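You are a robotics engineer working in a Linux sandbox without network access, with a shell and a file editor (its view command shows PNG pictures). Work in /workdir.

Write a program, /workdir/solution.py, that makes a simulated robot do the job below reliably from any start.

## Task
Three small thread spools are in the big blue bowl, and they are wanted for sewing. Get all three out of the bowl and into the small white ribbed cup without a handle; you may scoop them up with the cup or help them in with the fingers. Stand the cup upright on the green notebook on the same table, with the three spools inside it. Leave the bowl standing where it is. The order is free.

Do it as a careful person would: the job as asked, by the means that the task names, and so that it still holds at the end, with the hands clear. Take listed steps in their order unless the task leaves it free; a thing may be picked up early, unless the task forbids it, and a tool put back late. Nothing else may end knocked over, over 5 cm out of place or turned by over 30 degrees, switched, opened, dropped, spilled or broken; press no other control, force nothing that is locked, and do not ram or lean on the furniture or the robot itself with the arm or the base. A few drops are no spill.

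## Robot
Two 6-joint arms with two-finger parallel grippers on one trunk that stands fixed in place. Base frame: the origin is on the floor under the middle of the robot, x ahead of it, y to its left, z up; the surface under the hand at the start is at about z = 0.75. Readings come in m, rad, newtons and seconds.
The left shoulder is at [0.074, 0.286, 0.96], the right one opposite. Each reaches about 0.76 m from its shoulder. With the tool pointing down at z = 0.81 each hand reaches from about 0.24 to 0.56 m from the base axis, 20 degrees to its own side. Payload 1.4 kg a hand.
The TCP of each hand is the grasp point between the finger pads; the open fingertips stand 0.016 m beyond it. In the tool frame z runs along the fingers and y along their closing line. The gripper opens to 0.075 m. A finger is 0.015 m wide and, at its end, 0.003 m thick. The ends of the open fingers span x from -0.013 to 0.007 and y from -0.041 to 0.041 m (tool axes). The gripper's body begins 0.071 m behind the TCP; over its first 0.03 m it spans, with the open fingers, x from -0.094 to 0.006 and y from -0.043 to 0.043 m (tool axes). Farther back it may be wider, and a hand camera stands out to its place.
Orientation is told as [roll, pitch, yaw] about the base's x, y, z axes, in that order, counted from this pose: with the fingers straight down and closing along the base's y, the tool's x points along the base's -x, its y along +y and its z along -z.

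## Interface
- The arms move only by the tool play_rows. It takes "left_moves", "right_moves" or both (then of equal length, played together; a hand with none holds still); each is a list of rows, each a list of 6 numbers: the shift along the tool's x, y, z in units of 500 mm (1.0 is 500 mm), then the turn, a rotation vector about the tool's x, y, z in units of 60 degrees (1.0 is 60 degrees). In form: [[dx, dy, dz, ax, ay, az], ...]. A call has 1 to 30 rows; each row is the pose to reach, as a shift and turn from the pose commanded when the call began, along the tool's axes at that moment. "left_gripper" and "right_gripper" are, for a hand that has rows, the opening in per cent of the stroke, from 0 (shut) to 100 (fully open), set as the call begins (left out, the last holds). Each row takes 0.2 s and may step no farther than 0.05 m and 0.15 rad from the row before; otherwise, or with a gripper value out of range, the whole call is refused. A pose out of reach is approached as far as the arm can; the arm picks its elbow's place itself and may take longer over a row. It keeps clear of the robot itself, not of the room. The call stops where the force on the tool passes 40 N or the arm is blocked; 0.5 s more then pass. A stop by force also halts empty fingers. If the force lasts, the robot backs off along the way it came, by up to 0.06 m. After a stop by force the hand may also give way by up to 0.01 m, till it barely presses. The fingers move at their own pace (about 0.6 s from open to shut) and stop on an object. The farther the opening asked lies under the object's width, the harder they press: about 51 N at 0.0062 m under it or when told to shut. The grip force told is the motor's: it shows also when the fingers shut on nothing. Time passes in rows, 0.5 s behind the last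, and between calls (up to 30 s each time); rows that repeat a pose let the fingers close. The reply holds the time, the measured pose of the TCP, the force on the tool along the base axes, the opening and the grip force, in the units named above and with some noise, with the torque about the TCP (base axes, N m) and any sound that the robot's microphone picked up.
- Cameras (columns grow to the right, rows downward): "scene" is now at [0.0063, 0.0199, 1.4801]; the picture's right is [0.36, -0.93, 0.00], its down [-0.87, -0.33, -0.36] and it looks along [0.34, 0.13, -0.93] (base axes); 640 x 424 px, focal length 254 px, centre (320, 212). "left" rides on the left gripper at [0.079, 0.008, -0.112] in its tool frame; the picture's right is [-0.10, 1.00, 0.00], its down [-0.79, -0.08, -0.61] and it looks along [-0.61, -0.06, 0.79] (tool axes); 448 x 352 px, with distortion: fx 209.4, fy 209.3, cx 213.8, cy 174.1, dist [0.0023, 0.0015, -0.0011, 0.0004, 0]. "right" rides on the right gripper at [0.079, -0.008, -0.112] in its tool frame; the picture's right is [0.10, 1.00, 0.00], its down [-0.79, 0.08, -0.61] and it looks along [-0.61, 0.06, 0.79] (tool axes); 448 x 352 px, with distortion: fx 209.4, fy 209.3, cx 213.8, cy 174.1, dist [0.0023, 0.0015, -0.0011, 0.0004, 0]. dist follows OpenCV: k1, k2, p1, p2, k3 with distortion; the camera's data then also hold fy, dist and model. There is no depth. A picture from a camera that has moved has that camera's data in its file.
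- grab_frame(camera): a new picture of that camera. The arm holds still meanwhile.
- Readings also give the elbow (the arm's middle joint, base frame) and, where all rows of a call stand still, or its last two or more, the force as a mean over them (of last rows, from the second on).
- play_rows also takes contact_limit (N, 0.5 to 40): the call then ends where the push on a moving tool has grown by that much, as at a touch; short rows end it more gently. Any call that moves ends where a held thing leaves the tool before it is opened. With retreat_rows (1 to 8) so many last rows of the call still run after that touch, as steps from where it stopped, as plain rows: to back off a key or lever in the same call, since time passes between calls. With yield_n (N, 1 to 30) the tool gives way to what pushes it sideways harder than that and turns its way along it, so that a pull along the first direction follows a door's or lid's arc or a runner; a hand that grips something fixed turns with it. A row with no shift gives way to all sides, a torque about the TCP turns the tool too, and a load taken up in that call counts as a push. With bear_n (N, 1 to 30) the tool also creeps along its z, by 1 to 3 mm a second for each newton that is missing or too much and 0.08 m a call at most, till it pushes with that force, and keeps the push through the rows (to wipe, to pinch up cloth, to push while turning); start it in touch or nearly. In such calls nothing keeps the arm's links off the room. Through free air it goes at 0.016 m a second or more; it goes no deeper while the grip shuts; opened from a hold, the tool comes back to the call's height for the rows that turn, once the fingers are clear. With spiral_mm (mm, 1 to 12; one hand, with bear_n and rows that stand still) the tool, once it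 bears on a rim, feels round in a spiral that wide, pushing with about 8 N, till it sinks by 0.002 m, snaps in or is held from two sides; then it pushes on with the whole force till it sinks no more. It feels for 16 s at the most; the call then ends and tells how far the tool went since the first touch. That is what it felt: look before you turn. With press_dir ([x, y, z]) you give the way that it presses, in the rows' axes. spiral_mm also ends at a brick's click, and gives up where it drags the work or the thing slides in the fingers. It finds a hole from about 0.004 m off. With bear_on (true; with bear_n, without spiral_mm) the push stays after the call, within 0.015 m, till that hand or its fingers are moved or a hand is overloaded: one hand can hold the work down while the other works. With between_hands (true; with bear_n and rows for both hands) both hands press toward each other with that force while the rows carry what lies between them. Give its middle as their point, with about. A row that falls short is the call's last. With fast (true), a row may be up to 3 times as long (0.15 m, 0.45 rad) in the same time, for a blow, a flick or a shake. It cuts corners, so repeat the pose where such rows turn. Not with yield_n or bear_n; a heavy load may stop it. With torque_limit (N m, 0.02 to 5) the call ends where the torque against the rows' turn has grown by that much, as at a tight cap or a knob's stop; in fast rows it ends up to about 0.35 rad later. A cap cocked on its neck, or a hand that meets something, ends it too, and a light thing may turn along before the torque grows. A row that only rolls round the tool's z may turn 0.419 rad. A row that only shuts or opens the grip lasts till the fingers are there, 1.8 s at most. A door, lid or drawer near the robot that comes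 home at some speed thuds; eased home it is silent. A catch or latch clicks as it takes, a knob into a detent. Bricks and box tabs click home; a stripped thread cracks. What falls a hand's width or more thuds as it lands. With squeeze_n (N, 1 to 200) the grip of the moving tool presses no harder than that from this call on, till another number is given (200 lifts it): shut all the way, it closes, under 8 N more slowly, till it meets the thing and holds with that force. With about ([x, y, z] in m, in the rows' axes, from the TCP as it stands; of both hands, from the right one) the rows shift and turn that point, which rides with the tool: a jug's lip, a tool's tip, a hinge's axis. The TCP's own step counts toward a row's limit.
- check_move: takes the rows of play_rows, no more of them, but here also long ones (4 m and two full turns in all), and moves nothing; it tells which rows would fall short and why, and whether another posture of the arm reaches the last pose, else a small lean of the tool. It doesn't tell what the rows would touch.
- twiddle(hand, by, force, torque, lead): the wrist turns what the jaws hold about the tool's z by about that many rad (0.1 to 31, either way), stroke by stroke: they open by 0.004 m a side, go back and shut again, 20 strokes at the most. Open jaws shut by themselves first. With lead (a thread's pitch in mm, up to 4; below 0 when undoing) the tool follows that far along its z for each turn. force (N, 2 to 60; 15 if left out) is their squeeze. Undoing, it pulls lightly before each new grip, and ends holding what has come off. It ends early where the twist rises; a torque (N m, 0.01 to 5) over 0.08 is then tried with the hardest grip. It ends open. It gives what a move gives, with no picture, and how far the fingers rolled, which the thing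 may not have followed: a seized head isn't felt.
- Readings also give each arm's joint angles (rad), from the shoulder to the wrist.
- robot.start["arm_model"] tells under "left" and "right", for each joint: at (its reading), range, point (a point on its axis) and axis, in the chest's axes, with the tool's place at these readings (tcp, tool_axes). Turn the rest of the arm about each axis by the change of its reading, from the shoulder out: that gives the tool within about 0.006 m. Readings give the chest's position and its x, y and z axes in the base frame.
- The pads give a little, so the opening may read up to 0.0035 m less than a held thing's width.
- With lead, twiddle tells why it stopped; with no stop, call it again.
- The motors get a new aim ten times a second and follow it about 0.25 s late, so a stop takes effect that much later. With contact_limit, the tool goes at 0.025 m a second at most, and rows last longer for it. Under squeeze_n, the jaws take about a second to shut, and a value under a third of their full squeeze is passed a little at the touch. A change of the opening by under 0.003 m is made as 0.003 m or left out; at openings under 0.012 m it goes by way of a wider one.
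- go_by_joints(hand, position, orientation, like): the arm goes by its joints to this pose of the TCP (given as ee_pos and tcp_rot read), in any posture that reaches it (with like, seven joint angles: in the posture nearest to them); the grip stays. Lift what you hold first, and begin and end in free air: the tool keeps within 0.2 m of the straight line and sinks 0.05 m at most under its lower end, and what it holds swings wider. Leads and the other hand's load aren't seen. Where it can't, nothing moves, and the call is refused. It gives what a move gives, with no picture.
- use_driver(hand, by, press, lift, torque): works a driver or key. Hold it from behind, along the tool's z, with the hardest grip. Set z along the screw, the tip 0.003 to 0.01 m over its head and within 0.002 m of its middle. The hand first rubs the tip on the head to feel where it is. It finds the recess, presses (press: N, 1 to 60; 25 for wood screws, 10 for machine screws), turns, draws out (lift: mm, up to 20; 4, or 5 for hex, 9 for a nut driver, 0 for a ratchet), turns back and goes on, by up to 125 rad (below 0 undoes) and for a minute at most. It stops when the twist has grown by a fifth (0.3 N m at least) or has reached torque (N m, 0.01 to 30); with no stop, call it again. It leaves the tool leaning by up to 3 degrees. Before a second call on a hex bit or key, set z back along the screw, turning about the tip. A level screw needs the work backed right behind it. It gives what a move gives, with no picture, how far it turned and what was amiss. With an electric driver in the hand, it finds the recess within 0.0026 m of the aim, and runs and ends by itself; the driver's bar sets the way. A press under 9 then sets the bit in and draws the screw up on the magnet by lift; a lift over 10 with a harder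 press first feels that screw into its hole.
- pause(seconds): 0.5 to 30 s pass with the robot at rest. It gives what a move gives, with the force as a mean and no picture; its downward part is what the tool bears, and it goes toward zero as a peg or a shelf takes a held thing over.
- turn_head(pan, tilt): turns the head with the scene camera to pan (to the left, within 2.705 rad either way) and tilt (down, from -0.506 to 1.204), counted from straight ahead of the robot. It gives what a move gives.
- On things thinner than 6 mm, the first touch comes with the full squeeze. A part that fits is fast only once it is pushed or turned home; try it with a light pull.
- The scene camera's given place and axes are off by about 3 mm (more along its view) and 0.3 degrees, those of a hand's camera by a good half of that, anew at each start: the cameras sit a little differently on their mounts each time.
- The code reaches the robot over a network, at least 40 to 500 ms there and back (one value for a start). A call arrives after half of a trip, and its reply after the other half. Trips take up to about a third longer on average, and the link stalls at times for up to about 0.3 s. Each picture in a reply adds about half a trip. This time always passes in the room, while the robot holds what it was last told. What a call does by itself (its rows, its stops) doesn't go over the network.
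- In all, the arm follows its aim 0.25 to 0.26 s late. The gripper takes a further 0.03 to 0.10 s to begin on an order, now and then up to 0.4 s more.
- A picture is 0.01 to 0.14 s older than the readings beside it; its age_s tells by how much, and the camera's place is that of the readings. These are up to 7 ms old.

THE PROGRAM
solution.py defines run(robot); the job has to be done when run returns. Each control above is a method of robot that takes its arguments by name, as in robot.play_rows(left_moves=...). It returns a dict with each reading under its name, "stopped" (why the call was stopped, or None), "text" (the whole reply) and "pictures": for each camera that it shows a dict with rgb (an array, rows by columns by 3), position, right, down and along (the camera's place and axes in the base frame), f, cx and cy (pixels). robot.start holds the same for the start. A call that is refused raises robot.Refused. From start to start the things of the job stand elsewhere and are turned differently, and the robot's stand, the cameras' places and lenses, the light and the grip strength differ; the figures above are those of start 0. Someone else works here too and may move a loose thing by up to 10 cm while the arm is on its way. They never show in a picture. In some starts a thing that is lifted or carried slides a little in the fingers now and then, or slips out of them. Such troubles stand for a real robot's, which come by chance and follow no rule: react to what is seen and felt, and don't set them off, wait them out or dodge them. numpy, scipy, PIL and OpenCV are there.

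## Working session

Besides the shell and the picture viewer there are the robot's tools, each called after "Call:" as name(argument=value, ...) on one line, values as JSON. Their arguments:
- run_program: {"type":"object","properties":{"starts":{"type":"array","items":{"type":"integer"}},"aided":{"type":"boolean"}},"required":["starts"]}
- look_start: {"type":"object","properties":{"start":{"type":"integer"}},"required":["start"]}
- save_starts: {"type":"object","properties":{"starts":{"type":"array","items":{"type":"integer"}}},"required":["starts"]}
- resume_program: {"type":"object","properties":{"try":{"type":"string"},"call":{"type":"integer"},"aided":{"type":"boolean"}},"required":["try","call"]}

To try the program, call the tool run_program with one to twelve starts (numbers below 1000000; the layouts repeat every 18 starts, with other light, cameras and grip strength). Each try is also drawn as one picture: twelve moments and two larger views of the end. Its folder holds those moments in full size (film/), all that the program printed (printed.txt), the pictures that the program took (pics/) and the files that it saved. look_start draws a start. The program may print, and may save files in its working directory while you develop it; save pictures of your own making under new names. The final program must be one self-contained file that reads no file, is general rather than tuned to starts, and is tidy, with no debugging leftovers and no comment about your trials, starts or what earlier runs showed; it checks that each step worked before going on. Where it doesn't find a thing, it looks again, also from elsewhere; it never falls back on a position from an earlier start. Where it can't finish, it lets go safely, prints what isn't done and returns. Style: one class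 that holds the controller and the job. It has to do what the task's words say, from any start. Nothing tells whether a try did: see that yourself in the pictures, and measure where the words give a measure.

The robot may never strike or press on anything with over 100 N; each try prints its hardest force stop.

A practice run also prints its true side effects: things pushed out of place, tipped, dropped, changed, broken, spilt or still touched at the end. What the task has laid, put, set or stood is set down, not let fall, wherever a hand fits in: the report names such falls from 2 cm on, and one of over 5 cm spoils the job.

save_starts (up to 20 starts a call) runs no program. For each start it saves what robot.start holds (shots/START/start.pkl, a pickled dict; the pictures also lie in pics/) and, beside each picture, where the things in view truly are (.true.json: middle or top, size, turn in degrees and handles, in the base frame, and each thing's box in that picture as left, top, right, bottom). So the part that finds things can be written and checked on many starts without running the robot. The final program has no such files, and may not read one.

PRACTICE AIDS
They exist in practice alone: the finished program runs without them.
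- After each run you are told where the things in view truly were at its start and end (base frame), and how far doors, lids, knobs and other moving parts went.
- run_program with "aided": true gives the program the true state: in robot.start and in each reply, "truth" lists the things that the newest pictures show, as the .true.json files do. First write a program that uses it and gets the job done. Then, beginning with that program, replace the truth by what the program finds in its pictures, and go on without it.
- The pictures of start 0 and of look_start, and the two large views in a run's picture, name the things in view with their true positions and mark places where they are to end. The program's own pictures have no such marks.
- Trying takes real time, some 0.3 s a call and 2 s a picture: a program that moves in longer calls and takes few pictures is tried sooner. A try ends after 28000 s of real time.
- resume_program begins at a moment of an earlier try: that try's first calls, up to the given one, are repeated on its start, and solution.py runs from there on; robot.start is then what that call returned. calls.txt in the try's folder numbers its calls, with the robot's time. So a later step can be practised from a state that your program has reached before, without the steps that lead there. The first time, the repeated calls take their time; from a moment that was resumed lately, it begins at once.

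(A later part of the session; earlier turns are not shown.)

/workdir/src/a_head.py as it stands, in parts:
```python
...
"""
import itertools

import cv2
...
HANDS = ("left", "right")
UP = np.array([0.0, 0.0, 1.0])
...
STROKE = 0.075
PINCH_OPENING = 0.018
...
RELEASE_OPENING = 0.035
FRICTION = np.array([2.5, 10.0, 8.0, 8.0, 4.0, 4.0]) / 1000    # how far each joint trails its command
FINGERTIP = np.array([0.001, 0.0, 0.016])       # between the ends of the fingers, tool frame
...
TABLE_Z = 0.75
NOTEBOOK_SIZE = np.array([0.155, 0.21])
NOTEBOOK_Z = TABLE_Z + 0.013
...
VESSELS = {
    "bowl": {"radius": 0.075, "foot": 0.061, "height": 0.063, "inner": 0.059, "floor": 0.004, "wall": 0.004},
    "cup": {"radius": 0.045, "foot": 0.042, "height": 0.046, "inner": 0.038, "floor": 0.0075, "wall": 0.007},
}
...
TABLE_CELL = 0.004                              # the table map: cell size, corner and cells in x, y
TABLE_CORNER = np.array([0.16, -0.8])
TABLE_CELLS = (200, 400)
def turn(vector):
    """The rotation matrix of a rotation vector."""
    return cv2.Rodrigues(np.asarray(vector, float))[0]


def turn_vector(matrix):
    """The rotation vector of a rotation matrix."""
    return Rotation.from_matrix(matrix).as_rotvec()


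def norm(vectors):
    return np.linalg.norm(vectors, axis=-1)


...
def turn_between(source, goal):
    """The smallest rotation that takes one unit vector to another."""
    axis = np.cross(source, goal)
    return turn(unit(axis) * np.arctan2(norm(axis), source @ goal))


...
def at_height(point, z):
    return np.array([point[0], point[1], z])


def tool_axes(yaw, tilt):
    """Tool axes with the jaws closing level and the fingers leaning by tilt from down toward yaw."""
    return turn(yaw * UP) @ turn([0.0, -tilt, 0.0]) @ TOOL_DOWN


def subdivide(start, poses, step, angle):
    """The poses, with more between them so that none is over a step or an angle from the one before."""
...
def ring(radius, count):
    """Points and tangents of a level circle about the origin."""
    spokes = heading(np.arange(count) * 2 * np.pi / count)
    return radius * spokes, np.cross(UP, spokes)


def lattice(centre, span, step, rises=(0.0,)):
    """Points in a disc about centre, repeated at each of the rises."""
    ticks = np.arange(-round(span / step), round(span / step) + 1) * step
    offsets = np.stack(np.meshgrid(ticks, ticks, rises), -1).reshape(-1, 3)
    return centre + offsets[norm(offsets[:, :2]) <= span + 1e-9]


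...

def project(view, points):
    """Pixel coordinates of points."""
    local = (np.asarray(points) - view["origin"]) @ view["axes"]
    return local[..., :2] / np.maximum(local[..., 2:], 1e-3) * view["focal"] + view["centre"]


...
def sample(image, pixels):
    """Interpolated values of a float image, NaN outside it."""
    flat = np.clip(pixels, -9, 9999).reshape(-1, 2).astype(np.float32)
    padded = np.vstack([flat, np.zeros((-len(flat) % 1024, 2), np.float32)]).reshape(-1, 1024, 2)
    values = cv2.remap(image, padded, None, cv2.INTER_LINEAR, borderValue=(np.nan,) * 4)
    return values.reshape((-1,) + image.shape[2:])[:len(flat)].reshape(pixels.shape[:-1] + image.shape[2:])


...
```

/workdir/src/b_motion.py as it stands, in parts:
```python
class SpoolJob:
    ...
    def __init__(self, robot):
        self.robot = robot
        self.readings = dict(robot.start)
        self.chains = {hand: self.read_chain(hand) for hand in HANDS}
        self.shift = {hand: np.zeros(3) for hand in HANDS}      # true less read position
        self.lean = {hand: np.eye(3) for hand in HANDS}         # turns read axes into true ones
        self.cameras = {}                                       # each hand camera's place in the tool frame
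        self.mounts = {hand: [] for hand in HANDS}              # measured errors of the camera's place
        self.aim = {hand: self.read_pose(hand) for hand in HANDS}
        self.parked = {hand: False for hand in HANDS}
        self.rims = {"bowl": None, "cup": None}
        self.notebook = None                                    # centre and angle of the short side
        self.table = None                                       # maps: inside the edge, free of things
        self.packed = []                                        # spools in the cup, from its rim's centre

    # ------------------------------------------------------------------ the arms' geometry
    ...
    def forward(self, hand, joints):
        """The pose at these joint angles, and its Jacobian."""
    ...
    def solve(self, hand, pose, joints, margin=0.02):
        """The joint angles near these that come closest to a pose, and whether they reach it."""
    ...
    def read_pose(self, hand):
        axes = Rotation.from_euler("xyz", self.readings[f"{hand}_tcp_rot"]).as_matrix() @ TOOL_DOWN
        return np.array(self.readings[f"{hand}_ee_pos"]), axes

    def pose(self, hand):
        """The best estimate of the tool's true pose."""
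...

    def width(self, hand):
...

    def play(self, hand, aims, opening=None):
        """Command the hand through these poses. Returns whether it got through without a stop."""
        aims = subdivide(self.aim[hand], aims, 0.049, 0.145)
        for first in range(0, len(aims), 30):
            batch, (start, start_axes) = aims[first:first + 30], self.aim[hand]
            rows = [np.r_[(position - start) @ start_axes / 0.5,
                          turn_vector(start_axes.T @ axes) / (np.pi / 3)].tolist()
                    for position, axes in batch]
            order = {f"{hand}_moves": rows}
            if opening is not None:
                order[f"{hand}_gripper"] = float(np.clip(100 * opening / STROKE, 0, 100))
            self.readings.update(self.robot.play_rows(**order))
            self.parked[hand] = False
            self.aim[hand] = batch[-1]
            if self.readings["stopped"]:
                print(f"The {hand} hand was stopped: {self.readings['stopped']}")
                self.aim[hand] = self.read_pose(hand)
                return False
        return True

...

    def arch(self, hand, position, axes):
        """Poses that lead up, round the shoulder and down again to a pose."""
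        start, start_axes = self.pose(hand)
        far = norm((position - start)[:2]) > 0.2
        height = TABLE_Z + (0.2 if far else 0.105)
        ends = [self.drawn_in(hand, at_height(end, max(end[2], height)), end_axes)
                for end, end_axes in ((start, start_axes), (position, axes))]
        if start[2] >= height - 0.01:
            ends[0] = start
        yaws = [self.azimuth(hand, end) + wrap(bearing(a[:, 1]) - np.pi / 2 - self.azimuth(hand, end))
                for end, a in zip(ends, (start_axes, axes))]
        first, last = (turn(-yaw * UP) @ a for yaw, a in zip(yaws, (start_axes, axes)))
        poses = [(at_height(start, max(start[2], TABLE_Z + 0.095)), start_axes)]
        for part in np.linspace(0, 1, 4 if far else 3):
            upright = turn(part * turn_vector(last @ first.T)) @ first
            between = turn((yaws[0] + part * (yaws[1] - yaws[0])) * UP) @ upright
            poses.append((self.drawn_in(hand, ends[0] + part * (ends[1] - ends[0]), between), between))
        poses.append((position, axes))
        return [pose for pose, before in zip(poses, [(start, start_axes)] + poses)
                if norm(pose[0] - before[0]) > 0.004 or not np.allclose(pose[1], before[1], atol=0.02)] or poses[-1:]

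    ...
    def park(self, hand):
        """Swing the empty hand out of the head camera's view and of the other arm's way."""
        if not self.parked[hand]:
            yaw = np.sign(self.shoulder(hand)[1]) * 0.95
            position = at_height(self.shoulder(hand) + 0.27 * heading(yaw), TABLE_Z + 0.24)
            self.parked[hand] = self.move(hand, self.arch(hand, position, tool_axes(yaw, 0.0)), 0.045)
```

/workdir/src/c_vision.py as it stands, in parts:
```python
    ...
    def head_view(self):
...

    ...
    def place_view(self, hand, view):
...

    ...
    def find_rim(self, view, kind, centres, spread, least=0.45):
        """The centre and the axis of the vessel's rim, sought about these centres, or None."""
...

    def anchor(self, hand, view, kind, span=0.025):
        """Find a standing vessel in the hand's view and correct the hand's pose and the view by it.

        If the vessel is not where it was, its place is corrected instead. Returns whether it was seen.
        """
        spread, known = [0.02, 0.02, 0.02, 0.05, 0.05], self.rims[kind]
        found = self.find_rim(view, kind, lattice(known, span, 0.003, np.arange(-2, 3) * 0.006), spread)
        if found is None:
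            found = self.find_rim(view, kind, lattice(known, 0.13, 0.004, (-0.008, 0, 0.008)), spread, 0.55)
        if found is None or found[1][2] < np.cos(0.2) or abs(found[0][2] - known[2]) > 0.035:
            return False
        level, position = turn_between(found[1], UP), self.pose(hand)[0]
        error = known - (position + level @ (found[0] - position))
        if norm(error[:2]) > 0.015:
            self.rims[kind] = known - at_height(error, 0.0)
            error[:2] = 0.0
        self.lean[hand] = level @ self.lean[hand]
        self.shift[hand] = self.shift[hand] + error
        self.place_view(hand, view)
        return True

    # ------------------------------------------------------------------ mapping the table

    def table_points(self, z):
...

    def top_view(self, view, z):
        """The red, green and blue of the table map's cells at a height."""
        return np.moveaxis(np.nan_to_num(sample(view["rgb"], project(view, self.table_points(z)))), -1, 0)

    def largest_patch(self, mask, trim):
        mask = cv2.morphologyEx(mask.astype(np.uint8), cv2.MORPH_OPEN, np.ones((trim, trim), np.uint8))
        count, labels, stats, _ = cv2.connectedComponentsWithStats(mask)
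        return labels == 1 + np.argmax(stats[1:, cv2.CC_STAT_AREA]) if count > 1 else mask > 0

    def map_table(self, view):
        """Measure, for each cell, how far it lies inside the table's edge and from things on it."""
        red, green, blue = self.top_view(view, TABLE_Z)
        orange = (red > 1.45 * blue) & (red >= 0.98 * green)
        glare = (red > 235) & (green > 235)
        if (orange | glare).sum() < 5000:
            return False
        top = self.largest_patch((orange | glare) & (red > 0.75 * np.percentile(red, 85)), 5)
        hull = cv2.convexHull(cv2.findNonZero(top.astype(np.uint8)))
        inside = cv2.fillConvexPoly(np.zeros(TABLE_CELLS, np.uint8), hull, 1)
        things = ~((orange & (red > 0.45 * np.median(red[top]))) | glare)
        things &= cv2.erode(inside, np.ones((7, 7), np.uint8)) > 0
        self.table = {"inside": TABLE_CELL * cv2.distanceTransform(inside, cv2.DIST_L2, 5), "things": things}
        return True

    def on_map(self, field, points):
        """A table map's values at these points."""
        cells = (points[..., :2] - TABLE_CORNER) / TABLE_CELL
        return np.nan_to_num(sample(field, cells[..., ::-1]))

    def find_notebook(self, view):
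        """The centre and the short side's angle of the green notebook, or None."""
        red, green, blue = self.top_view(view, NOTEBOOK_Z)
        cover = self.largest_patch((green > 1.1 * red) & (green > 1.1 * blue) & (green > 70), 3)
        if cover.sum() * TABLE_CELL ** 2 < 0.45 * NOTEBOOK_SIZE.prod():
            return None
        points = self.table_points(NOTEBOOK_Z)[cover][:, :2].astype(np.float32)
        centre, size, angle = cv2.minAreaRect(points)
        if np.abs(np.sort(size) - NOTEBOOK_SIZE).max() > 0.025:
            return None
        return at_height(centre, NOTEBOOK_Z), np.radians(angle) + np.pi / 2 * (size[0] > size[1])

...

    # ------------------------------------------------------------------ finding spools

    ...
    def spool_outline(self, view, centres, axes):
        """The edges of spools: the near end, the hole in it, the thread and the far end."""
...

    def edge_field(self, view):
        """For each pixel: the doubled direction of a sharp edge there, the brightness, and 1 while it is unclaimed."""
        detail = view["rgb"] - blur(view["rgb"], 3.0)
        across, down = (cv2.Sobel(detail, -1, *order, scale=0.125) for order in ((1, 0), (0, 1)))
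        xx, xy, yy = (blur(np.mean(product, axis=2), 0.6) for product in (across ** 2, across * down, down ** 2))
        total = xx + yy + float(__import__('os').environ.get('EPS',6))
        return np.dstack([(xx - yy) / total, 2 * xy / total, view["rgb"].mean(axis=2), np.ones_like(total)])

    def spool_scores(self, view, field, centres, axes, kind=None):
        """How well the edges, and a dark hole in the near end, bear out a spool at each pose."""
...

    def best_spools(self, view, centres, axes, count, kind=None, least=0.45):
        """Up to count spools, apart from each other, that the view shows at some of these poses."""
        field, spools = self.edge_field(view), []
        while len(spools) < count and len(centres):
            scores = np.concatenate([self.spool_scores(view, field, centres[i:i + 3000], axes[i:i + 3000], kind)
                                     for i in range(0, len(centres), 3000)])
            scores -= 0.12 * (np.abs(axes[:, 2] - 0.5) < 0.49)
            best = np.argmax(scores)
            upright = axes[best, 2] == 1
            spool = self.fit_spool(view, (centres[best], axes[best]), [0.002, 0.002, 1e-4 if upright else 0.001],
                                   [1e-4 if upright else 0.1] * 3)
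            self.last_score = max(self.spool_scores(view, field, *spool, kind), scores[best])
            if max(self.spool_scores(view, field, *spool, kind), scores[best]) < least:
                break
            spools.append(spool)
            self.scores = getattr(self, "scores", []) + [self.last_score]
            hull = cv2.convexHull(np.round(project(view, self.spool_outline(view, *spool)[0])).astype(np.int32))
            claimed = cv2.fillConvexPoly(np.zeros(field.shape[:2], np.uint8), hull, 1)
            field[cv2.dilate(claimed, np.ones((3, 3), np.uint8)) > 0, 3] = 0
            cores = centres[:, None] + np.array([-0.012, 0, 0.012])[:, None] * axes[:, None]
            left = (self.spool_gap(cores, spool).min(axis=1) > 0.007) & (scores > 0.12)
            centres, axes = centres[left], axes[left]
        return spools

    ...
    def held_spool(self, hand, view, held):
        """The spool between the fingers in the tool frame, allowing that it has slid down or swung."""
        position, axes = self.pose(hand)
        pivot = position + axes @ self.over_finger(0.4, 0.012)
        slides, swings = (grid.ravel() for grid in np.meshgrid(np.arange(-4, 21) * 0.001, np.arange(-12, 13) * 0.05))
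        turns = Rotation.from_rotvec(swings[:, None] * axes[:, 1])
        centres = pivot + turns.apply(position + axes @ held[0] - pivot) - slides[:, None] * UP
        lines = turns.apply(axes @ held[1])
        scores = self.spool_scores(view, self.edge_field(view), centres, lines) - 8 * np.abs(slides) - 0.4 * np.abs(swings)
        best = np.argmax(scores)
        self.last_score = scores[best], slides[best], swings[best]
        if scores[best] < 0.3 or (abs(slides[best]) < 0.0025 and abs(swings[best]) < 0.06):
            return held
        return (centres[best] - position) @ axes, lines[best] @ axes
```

```bash
cd /workdir && cp -r src src_old1 && python - <<'EOF'
import re
# ---------------- head
p='src/a_head.py'; s=open(p).read()
s=s.replace('import itertools\n','import contextlib\nimport itertools\n')
s=s.replace('''FRICTION = np''','''HELD_WIDTHS = {"cup": (0.002, 0.014), "spool": (0.019, 0.033)}
MOST_STEPS = 30
FRICTION = np''')
open(p,'w').write(s)

# ---------------- motion
p='src/b_motion.py'; s=open(p).read()
s=s.replace('''        self.table = None                                       # maps: inside the edge, free of things
        self.packed = []                                        # spools in the cup, from its rim's centre
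''','''        self.table = None                                       # the maps made from the head camera's view
        self.clutter = None                                     # the things on the first of these maps
        self.load = None                                        # the kind of thing in the working hand
        self.held = None                                        # its centre and axis in the tool frame
        self.packed = []                                        # spools seen in the cup, from its rim's centre
        self.stowed = 0                                         # spools that were let go in the cup
        self.tried = []                                         # poses that were gone for
        self.setbacks = 0
''')
a=s.index('    def play(self'); b=s.index('    def arch(self')
s=s[:a]+'''    def holds(self, hand, kind):
        return HELD_WIDTHS[kind][0] < self.width(hand) < HELD_WIDTHS[kind][1]

    def joints(self, hand):
        """The joint angles that go with the read pose."""
        measured = np.array(self.readings[f"{hand}_joint angles"])[self.chains[hand]["real"]]
        return self.solve(hand, self.read_pose(hand), measured)[0]

    def play(self, hand, aims, opening=None):
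        """Command the hand through these poses, and raise a setback if it is stopped or loses its load."""
        aims = subdivide(self.aim[hand], aims, 0.049, 0.145)
        for first in range(0, len(aims), 30):
            batch, (start, start_axes) = aims[first:first + 30], self.aim[hand]
            rows = [np.r_[(position - start) @ start_axes / 0.5,
                          turn_vector(start_axes.T @ axes) / (np.pi / 3)].tolist()
                    for position, axes in batch]
            order = {f"{hand}_moves": rows}
            if opening is not None:
                order[f"{hand}_gripper"] = float(np.clip(100 * opening / STROKE, 0, 100))
            self.readings.update(self.robot.play_rows(**order))
            self.parked[hand] = False
            self.aim[hand] = self.read_pose(hand) if self.readings["stopped"] else batch[-1]
            if self.readings["stopped"]:
                raise RuntimeError(f"the {hand} hand was stopped ({self.readings['stopped']})")
            if self.load and not self.holds(hand, self.load):
                raise RuntimeError(f"the {self.load} has left the fingers")

    def move(self, hand, poses, step=0.03, opening=None):
        """Go through these true poses in rows of a step's length, and return each joint's last lead.

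        Each joint is told to go as much farther as its friction holds it back. That lead is
        bounded, which also bounds the push on whatever the hand meets.
        """
        joints = self.joints(hand)
        lead, aims = self.solve(hand, self.aim[hand], joints)[0] - joints, []
        for position, axes in subdivide(self.pose(hand), poses, step, 4 * max(step, 0.015)):
            goal = self.solve(hand, (position - self.shift[hand], self.lean[hand].T @ axes), joints)[0]
            way = np.sign(goal - joints) * (np.abs(goal - joints) > 0.0012)
            lead = np.where(way != 0, way * np.clip(way * lead, FRICTION, 3.5 * FRICTION),
                            np.clip(lead, -FRICTION, FRICTION))
            joints = np.where(way != 0, goal, joints)
            aims.append(self.forward(hand, joints + lead)[:2])
        self.play(hand, aims, opening)
        return lead

    def settle(self, hand, position, axes, within=0.001, tries=3):
        """Go slowly to a pose close by and work off the error. Returns what is left of the way."""
        for _ in range(tries):
            self.move(hand, [(position, axes)], 0.012)
            error = position - self.pose(hand)[0]
            if norm(error[:2]) < within and abs(error[2]) < 1.5 * within:
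                break
        return error

    def lower(self, hand, position, axes):
        """Go down to a pose in short steps, but stop on whatever is met. Returns the height that is left."""
        top = self.pose(hand)[0][2]
        for z in np.linspace(top, position[2], 2 + int(abs(top - position[2]) / 0.015))[1:]:
            if self.settle(hand, at_height(position, z), axes, 0.0015, 2)[2] < -0.004:
                break
        return self.pose(hand)[0][2] - position[2]

    def rise(self, hand, height, step=0.018):
        position, axes = self.pose(hand)
        self.move(hand, [(position + height * UP, axes)], step)

    def set_jaws(self, hand, opening):
        self.move(hand, [self.pose(hand)] * 3, opening=opening)

    def grip(self, hand, kind, thing):
        """Shut the jaws on a thing, given by its centre and axis."""
        self.set_jaws(hand, 0.0)
        if not self.holds(hand, kind):
            raise RuntimeError(f"the fingers did not get hold of the {kind}")
        position, axes = self.pose(hand)
        self.load, self.held = kind, ((thing[0] - position) @ axes, thing[1] @ axes)

    def let_go(self, hand):
        """Open the jaws just enough and rise straight up."""
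        self.load = None
        self.set_jaws(hand, PINCH_OPENING if self.width(hand) < 0.014 else self.width(hand) + 0.0085)
        self.rise(hand, 0.055, 0.014)

    def travel(self, hand, position, axes, opening=None):
        """Take the empty hand to a pose over the top of what stands on the table."""
        self.park(HANDS[1 - HANDS.index(hand)])
        self.move(hand, self.arch(hand, position, axes), 0.04, opening)

'''+s[b:]
a=s.index('            self.parked[hand] = self.move(')
s=s[:a]+'''            lead = self.move(hand, self.arch(hand, position, tool_axes(yaw, 0.0)), 0.045)
            # A stop leaves the commanded pose in doubt; after a free move it is one lead ahead.
            self.aim[hand] = self.forward(hand, self.joints(hand) + np.clip(lead, -FRICTION, FRICTION))[:2]
            self.parked[hand] = True

'''
open(p,'w').write(s)

# ---------------- vision
p='src/c_vision.py'; s=open(p).read()
a=s.index('    def anchor(self'); b=s.index('    # ------------------------------------------------------------------ mapping')
s=s[:a]+'''    def anchor(self, hand, view, kind):
        """Find a standing vessel in the hand's view, and correct the hand's pose and the view by it."""
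        known, position = self.rims[kind], self.pose(hand)[0]
        found = self.find_rim(view, kind, lattice(known, 0.045, 0.003, np.arange(-2, 3) * 0.007), RIM_SPREAD)
        if found is None or found[1][2] < np.cos(0.3):
            raise RuntimeError(f"the {kind} is not seen where it was")
        level = turn_between(found[1], UP)
        shift = self.shift[hand] + known - position - level @ (found[0] - position)
        if norm(shift) > 0.033 + 0.003 * self.setbacks:
            raise RuntimeError(f"the {kind} has moved")
        self.shift[hand], self.lean[hand] = shift, level @ self.lean[hand]
        self.place_view(hand, view)

'''+s[b:]
s=s.replace("RIM_SPREAD","[0.02, 0.02, 0.02, 0.05, 0.05]").replace('''        found = self.find_rim(view, kind, lattice(known, 0.045, 0.003, np.arange(-2, 3) * 0.007), [0.02''','''        centres = lattice(known, 0.045, 0.003, np.arange(-2, 3) * 0.007)
        found = self.find_rim(view, kind, centres, [0.02''')
a=s.index('    def top_view(self'); b=s.index('    # ------------------------------------------------------------------ finding spools')
s=s[:a]+'''    def top_view(self, view, z):
        """For each cell of the table map at a height: its red, and whether it shows the table or the notebook."""
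        red, green, blue = np.moveaxis(np.nan_to_num(sample(view["rgb"], project(view, self.table_points(z)))), -1, 0)
        wood = (red > 1.45 * blue) & (red >= 0.98 * green) | (red > 235) & (green > 235)
        return red, wood, (green > 1.1 * red) & (green > 1.1 * blue) & (green > 70)

    def on_map(self, field, points):
        """A table map's values at these points."""
        cells = (points[..., :2] - TABLE_CORNER) / TABLE_CELL
        return np.nan_to_num(sample(field, cells[..., ::-1]))

    def behind(self, points):
        """The places on the table that points hide from the head camera."""
        eye = self.table["eye"]
        return eye + (points - eye) * (eye[2] - TABLE_Z) / (eye[2] - points[..., 2:])

    def map_table(self, view):
        """Map how far each cell lies inside the table's edge, and which cells show things. False if it is not seen."""
        red, wood, cover = self.top_view(view, TABLE_Z)
        count, labels, stats, _ = cv2.connectedComponentsWithStats(opened(wood & (red > 0.75 * np.percentile(red, 85)), 5))
        if count < 2 or stats[1:, cv2.CC_STAT_AREA].max() < 5000:
            return False
        top = labels == 1 + np.argmax(stats[1:, cv2.CC_STAT_AREA])
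        inside = TABLE_CELL * cv2.distanceTransform(hull_mask(np.argwhere(top)[:, ::-1], TABLE_CELLS), cv2.DIST_L2, 5)
        things = ~(wood & (red > 0.45 * np.median(red[top]))) & ~cover & (inside > 0.012)
        self.table = {"eye": view["origin"], "inside": inside, "things": things}
        return True

    def map_room(self, view):
        """Take the vessels off the map of things, and map how far each cell is from the things that are left."""
        things, points = self.table["things"], self.table_points(TABLE_Z)
        for kind, rim in self.rims.items():
            outline = np.vstack([rim + ring(VESSELS[kind]["radius"] + 0.008, 24)[0] - drop * UP
                                 for drop in (0, VESSELS[kind]["height"])])
            things &= hull_mask((self.behind(outline)[:, 1::-1] - TABLE_CORNER[::-1]) / TABLE_CELL, TABLE_CELLS) == 0
        obstacles = opened(things & (self.notebook_margin(points) < -0.02), 3)
        self.table["free"] = TABLE_CELL * cv2.distanceTransform(1 - obstacles, cv2.DIST_L2, 5)
        if self.clutter is None:
            self.clutter = cv2.dilate(things.astype(np.uint8), np.ones((3, 3), np.uint8)) > 0

    def find_notebook(self, view):
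        """The centre and the short side's angle of the green notebook, which may be partly hidden, or None."""
        _, wood, cover = self.top_view(view, NOTEBOOK_Z)
        votes, points = cover.astype(np.float32) - wood, self.table_points(NOTEBOOK_Z)
        offsets, angles = points[:71, :71] - points[35, 35], np.arange(0, np.pi, 0.04)
        masks = (np.clip(0.5 + self.notebook_margin(offsets, (0.0, angle)) / TABLE_CELL, 0, 1) for angle in angles)
        shares = np.array([cv2.filter2D(votes, -1, mask / mask.sum(), borderType=cv2.BORDER_CONSTANT) for mask in masks])
        if shares.max() < 0.3:
            return None
        angle = angles[np.argmax(shares.max(axis=(1, 2)))]
        return points[(shares > shares.max() - 0.005).any(axis=0)].mean(axis=0), angle

    def notebook_margin(self, points, notebook=None):
        """How far points lie inside the notebook's edge; negative outside."""
        centre, angle = notebook or self.notebook
        beyond = np.abs((points - centre) @ turn(angle * UP))[..., :2] - NOTEBOOK_SIZE / 2
        return -norm(np.maximum(beyond, 0)) - np.minimum(beyond.max(axis=-1), 0)

    def ground(self, points):
        """The height of the table or the notebook under points."""
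        return np.where(self.notebook_margin(points) > 0, NOTEBOOK_Z, TABLE_Z)

    def find_vessel(self, view, kind):
        """The rim's centre of a vessel anywhere on the near part of the table, or None."""
        centres = self.table_points(TABLE_Z)[self.table["inside"] > 0.015]
        centres = centres[(centres[:, 0] < 0.78) & (np.abs(centres[:, 1]) < 0.62)]
        centres[:, 2] = self.ground(centres) + VESSELS[kind]["height"]
        if kind == "cup":
            centres = centres[norm((centres - self.rims["bowl"])[:, :2]) > 0.1]
        found = self.find_rim(view, kind, centres, [0.01, 0.01, 1e-4, 1e-4, 1e-4], 0.35)
        return None if found is None else found[0]

    def survey(self):
        """Clear the view and map the table, the notebook, the bowl and the cup."""
        for hand in HANDS:
            self.park(hand)
        for pan, tilt in ((0.0, 1.05), (-0.35, 1.15), (0.35, 1.15), (0.0, 0.85)):
            if norm(np.subtract(self.readings["head pan, tilt"], (pan, tilt))) > 0.02:
                self.readings.update(self.robot.turn_head(pan=pan, tilt=tilt))
            view = self.head_view()
            notebook = self.find_notebook(view) if self.map_table(view) else None
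            if notebook is None:
                continue
            self.notebook = notebook
            for kind in ("bowl", "cup"):
                rim = self.find_vessel(view, kind)
                if rim is None:
                    break
                self.rims[kind] = rim
            else:
                return self.map_room(view)
        raise RuntimeError("the notebook, the bowl and the cup were not all found")

'''+s[b:]
s=s.replace("float(__import__('os').environ.get('EPS',6))","8.0")
s=s.replace('''            self.last_score = max(self.spool_scores(view, field, *spool, kind), scores[best])
''','').replace('''            self.scores = getattr(self, "scores", []) + [self.last_score]
''','').replace('''        self.last_score = scores[best], slides[best], swings[best]
''','').replace("kind=None, least=0.45):\n        \"\"\"Up to","kind=None, least=0.5):\n        \"\"\"Up to")
s=s.replace('''            hull = cv2.convexHull(np.round(project(view, self.spool_outline(view, *spool)[0])).astype(np.int32))
            claimed = cv2.fillConvexPoly(np.zeros(field.shape[:2], np.uint8), hull, 1)
''','''            claimed = hull_mask(project(view, self.spool_outline(view, *spool)[0]), field.shape[:2])
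''')
s=s.replace("def map_room(self, view):","def map_room(self):").replace("return self.map_room(view)","return self.map_room()")
open(p,'w').write(s)

p='src/a_head.py'; s=open(p).read()
s=s.replace('''def project(view, points):''','''def opened(mask, size):
    """A mask without its parts that are thinner than size."""
    return cv2.morphologyEx(mask.astype(np.uint8), cv2.MORPH_OPEN, np.ones((size, size), np.uint8))


def hull_mask(pixels, shape):
    """A mask of the convex hull of pixels."""
    return cv2.fillConvexPoly(np.zeros(shape, np.uint8), cv2.convexHull(np.round(pixels).astype(np.int32)), 1)


def project(view, points):''')
open(p,'w').write(s)
EOF
cat t_survey.py; tail -30 src/c_vision.py; python ev.py 005_start1 2>&1 | tail -20
```

```text
import pickle,numpy as np,cv2,time,json
from job import *
np.set_printoptions(precision=4,suppress=True)
class R: pass
tiles=[]
for s in (0,1,16,17):
    r=R(); r.start=pickle.load(open(f'shots/{s}/start.pkl','rb')); j=SpoolJob(r)
    log=pickle.load(open(f'runs/003_start{s}/log.pkl','rb'))
    pics=[rep['pictures']['scene'] for t,rep in log if 'scene' in rep['pictures']]
    tr={t['name']:t['centre'] for t in json.load(open(f'shots/{s}/pics/000_scene.true.json'))['things']}
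    for pic in pics[:2]:
        t=time.time(); v=j.make_view(pic); j.map_table(v); j.notebook=j.find_notebook(v)
        for k in ('bowl','cup'): j.rims[k]=j.find_vessel(v,k)
        j.table.update(j.rims)
        pl=j.loading_place()
        print(s,(j.notebook[0]-tr['notebook'])[:2],(j.rims['bowl']-tr['washing bowl'])[:2],(j.rims['cup']-tr['sorting dish'])[:2],pl,time.time()-t)
    im=np.dstack(j.top_view(v,TABLE_Z)[::-1]).astype(np.uint8).copy()
    im[(j.table['inside']>0)&(j.table['inside']<0.005)]=(0,255,0); im[np.abs(j.room())<0.002]=(255,0,0)
    for a,b in ((j.rims['cup'],pl),(pl,j.notebook[0])):
        for p in j.cup_route(a,b): cv2.circle(im,tuple(np.round((p[:2]-TABLE_CORNER)/TABLE_CELL).astype(int)[::-1].tolist()),2,(0,0,255),-1)
    tiles.append(cv2.resize(im[::-1,::-1],None,fx=2,fy=2))
    t=time.time();p=j.plan_pinch('right',pl);print(p[0],p[1][0],p[2],time.time()-t)
cv2.imwrite('/tmp/m.png',np.vstack([np.hstack(tiles[:2]),np.hstack(tiles[2:])]))
        return spools

    def spools_in(self, view, kind):
        """The spools in a vessel."""
        vessel = VESSELS[kind]
        floor = self.rims[kind] + (vessel["floor"] - vessel["height"]) * UP
        leans = (0, LYING) if kind == "bowl" else (0, 0.35, 0.7, 1.05, LYING)
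        centres, axes = self.resting_poses(floor, vessel["inner"] - 0.008, leans)
        inside = norm((centres - SPOOL_HALF * axes - floor)[:, :2]) < vessel["inner"] - 0.006
        return self.best_spools(view, centres[inside], axes[inside], SPOOL_COUNT, kind)

    def spool_again(self, view, spool, kind=None, span=0.005):
        """A resting spool found anew close to where it was, or None."""
        centres = lattice(spool[0], span, 0.001)
        found = self.best_spools(view, centres, np.tile(spool[1], (len(centres), 1)), 1, kind, 0.35)
        return found[0] if found else None

    def held_spool(self, hand, view, held):
        """The spool between the fingers in the tool frame, allowing that it has slid down or swung."""
        position, axes = self.pose(hand)
        pivot = position + axes @ self.over_finger(0.4, 0.012)
        slides, swings = (grid.ravel() for grid in np.meshgrid(np.arange(-4, 21) * 0.001, np.arange(-12, 13) * 0.05))
        turns = Rotation.from_rotvec(swings[:, None] * axes[:, 1])
        centres = pivot + turns.apply(position + axes @ held[0] - pivot) - slides[:, None] * UP
        lines = turns.apply(axes @ held[1])
        scores = self.spool_scores(view, self.edge_field(view), centres, lines) - 8 * np.abs(slides) - 0.4 * np.abs(swings)
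        best = np.argmax(scores)
        if scores[best] < 0.3 or (abs(slides[best]) < 0.0025 and abs(swings[best]) < 0.06):
            return held
        return (centres[best] - position) @ axes, lines[best] @ axes
== 005_start1
68 sorting dish moved [ 0.402 -0.054  0.773] [ 0.001 -0.004  0.   ] tcp [ 0.415 -0.087  0.803]
110 sorting dish in hand [ 0.008 -0.032  0.011] -> [ 0.022 -0.032  0.038] tilt 0 2 w 0.0064 0.0037 at [0.395, -0.049, 0.775] rows 3
110 spool tilts [16]
112 sorting dish in hand [ 0.022 -0.032  0.038] -> [ 0.021 -0.034  0.041] tilt 2 8 w 0.0037 0.0035 at [0.421, 0.088, 0.793] rows 9
112 spool tilts [9]
114 spool tilts []
120 sorting dish moved [0.461 0.269 0.79 ] [-0.001  0.    -0.004] tcp [0.467 0.313 0.829]
120 spool tilts [12]
```

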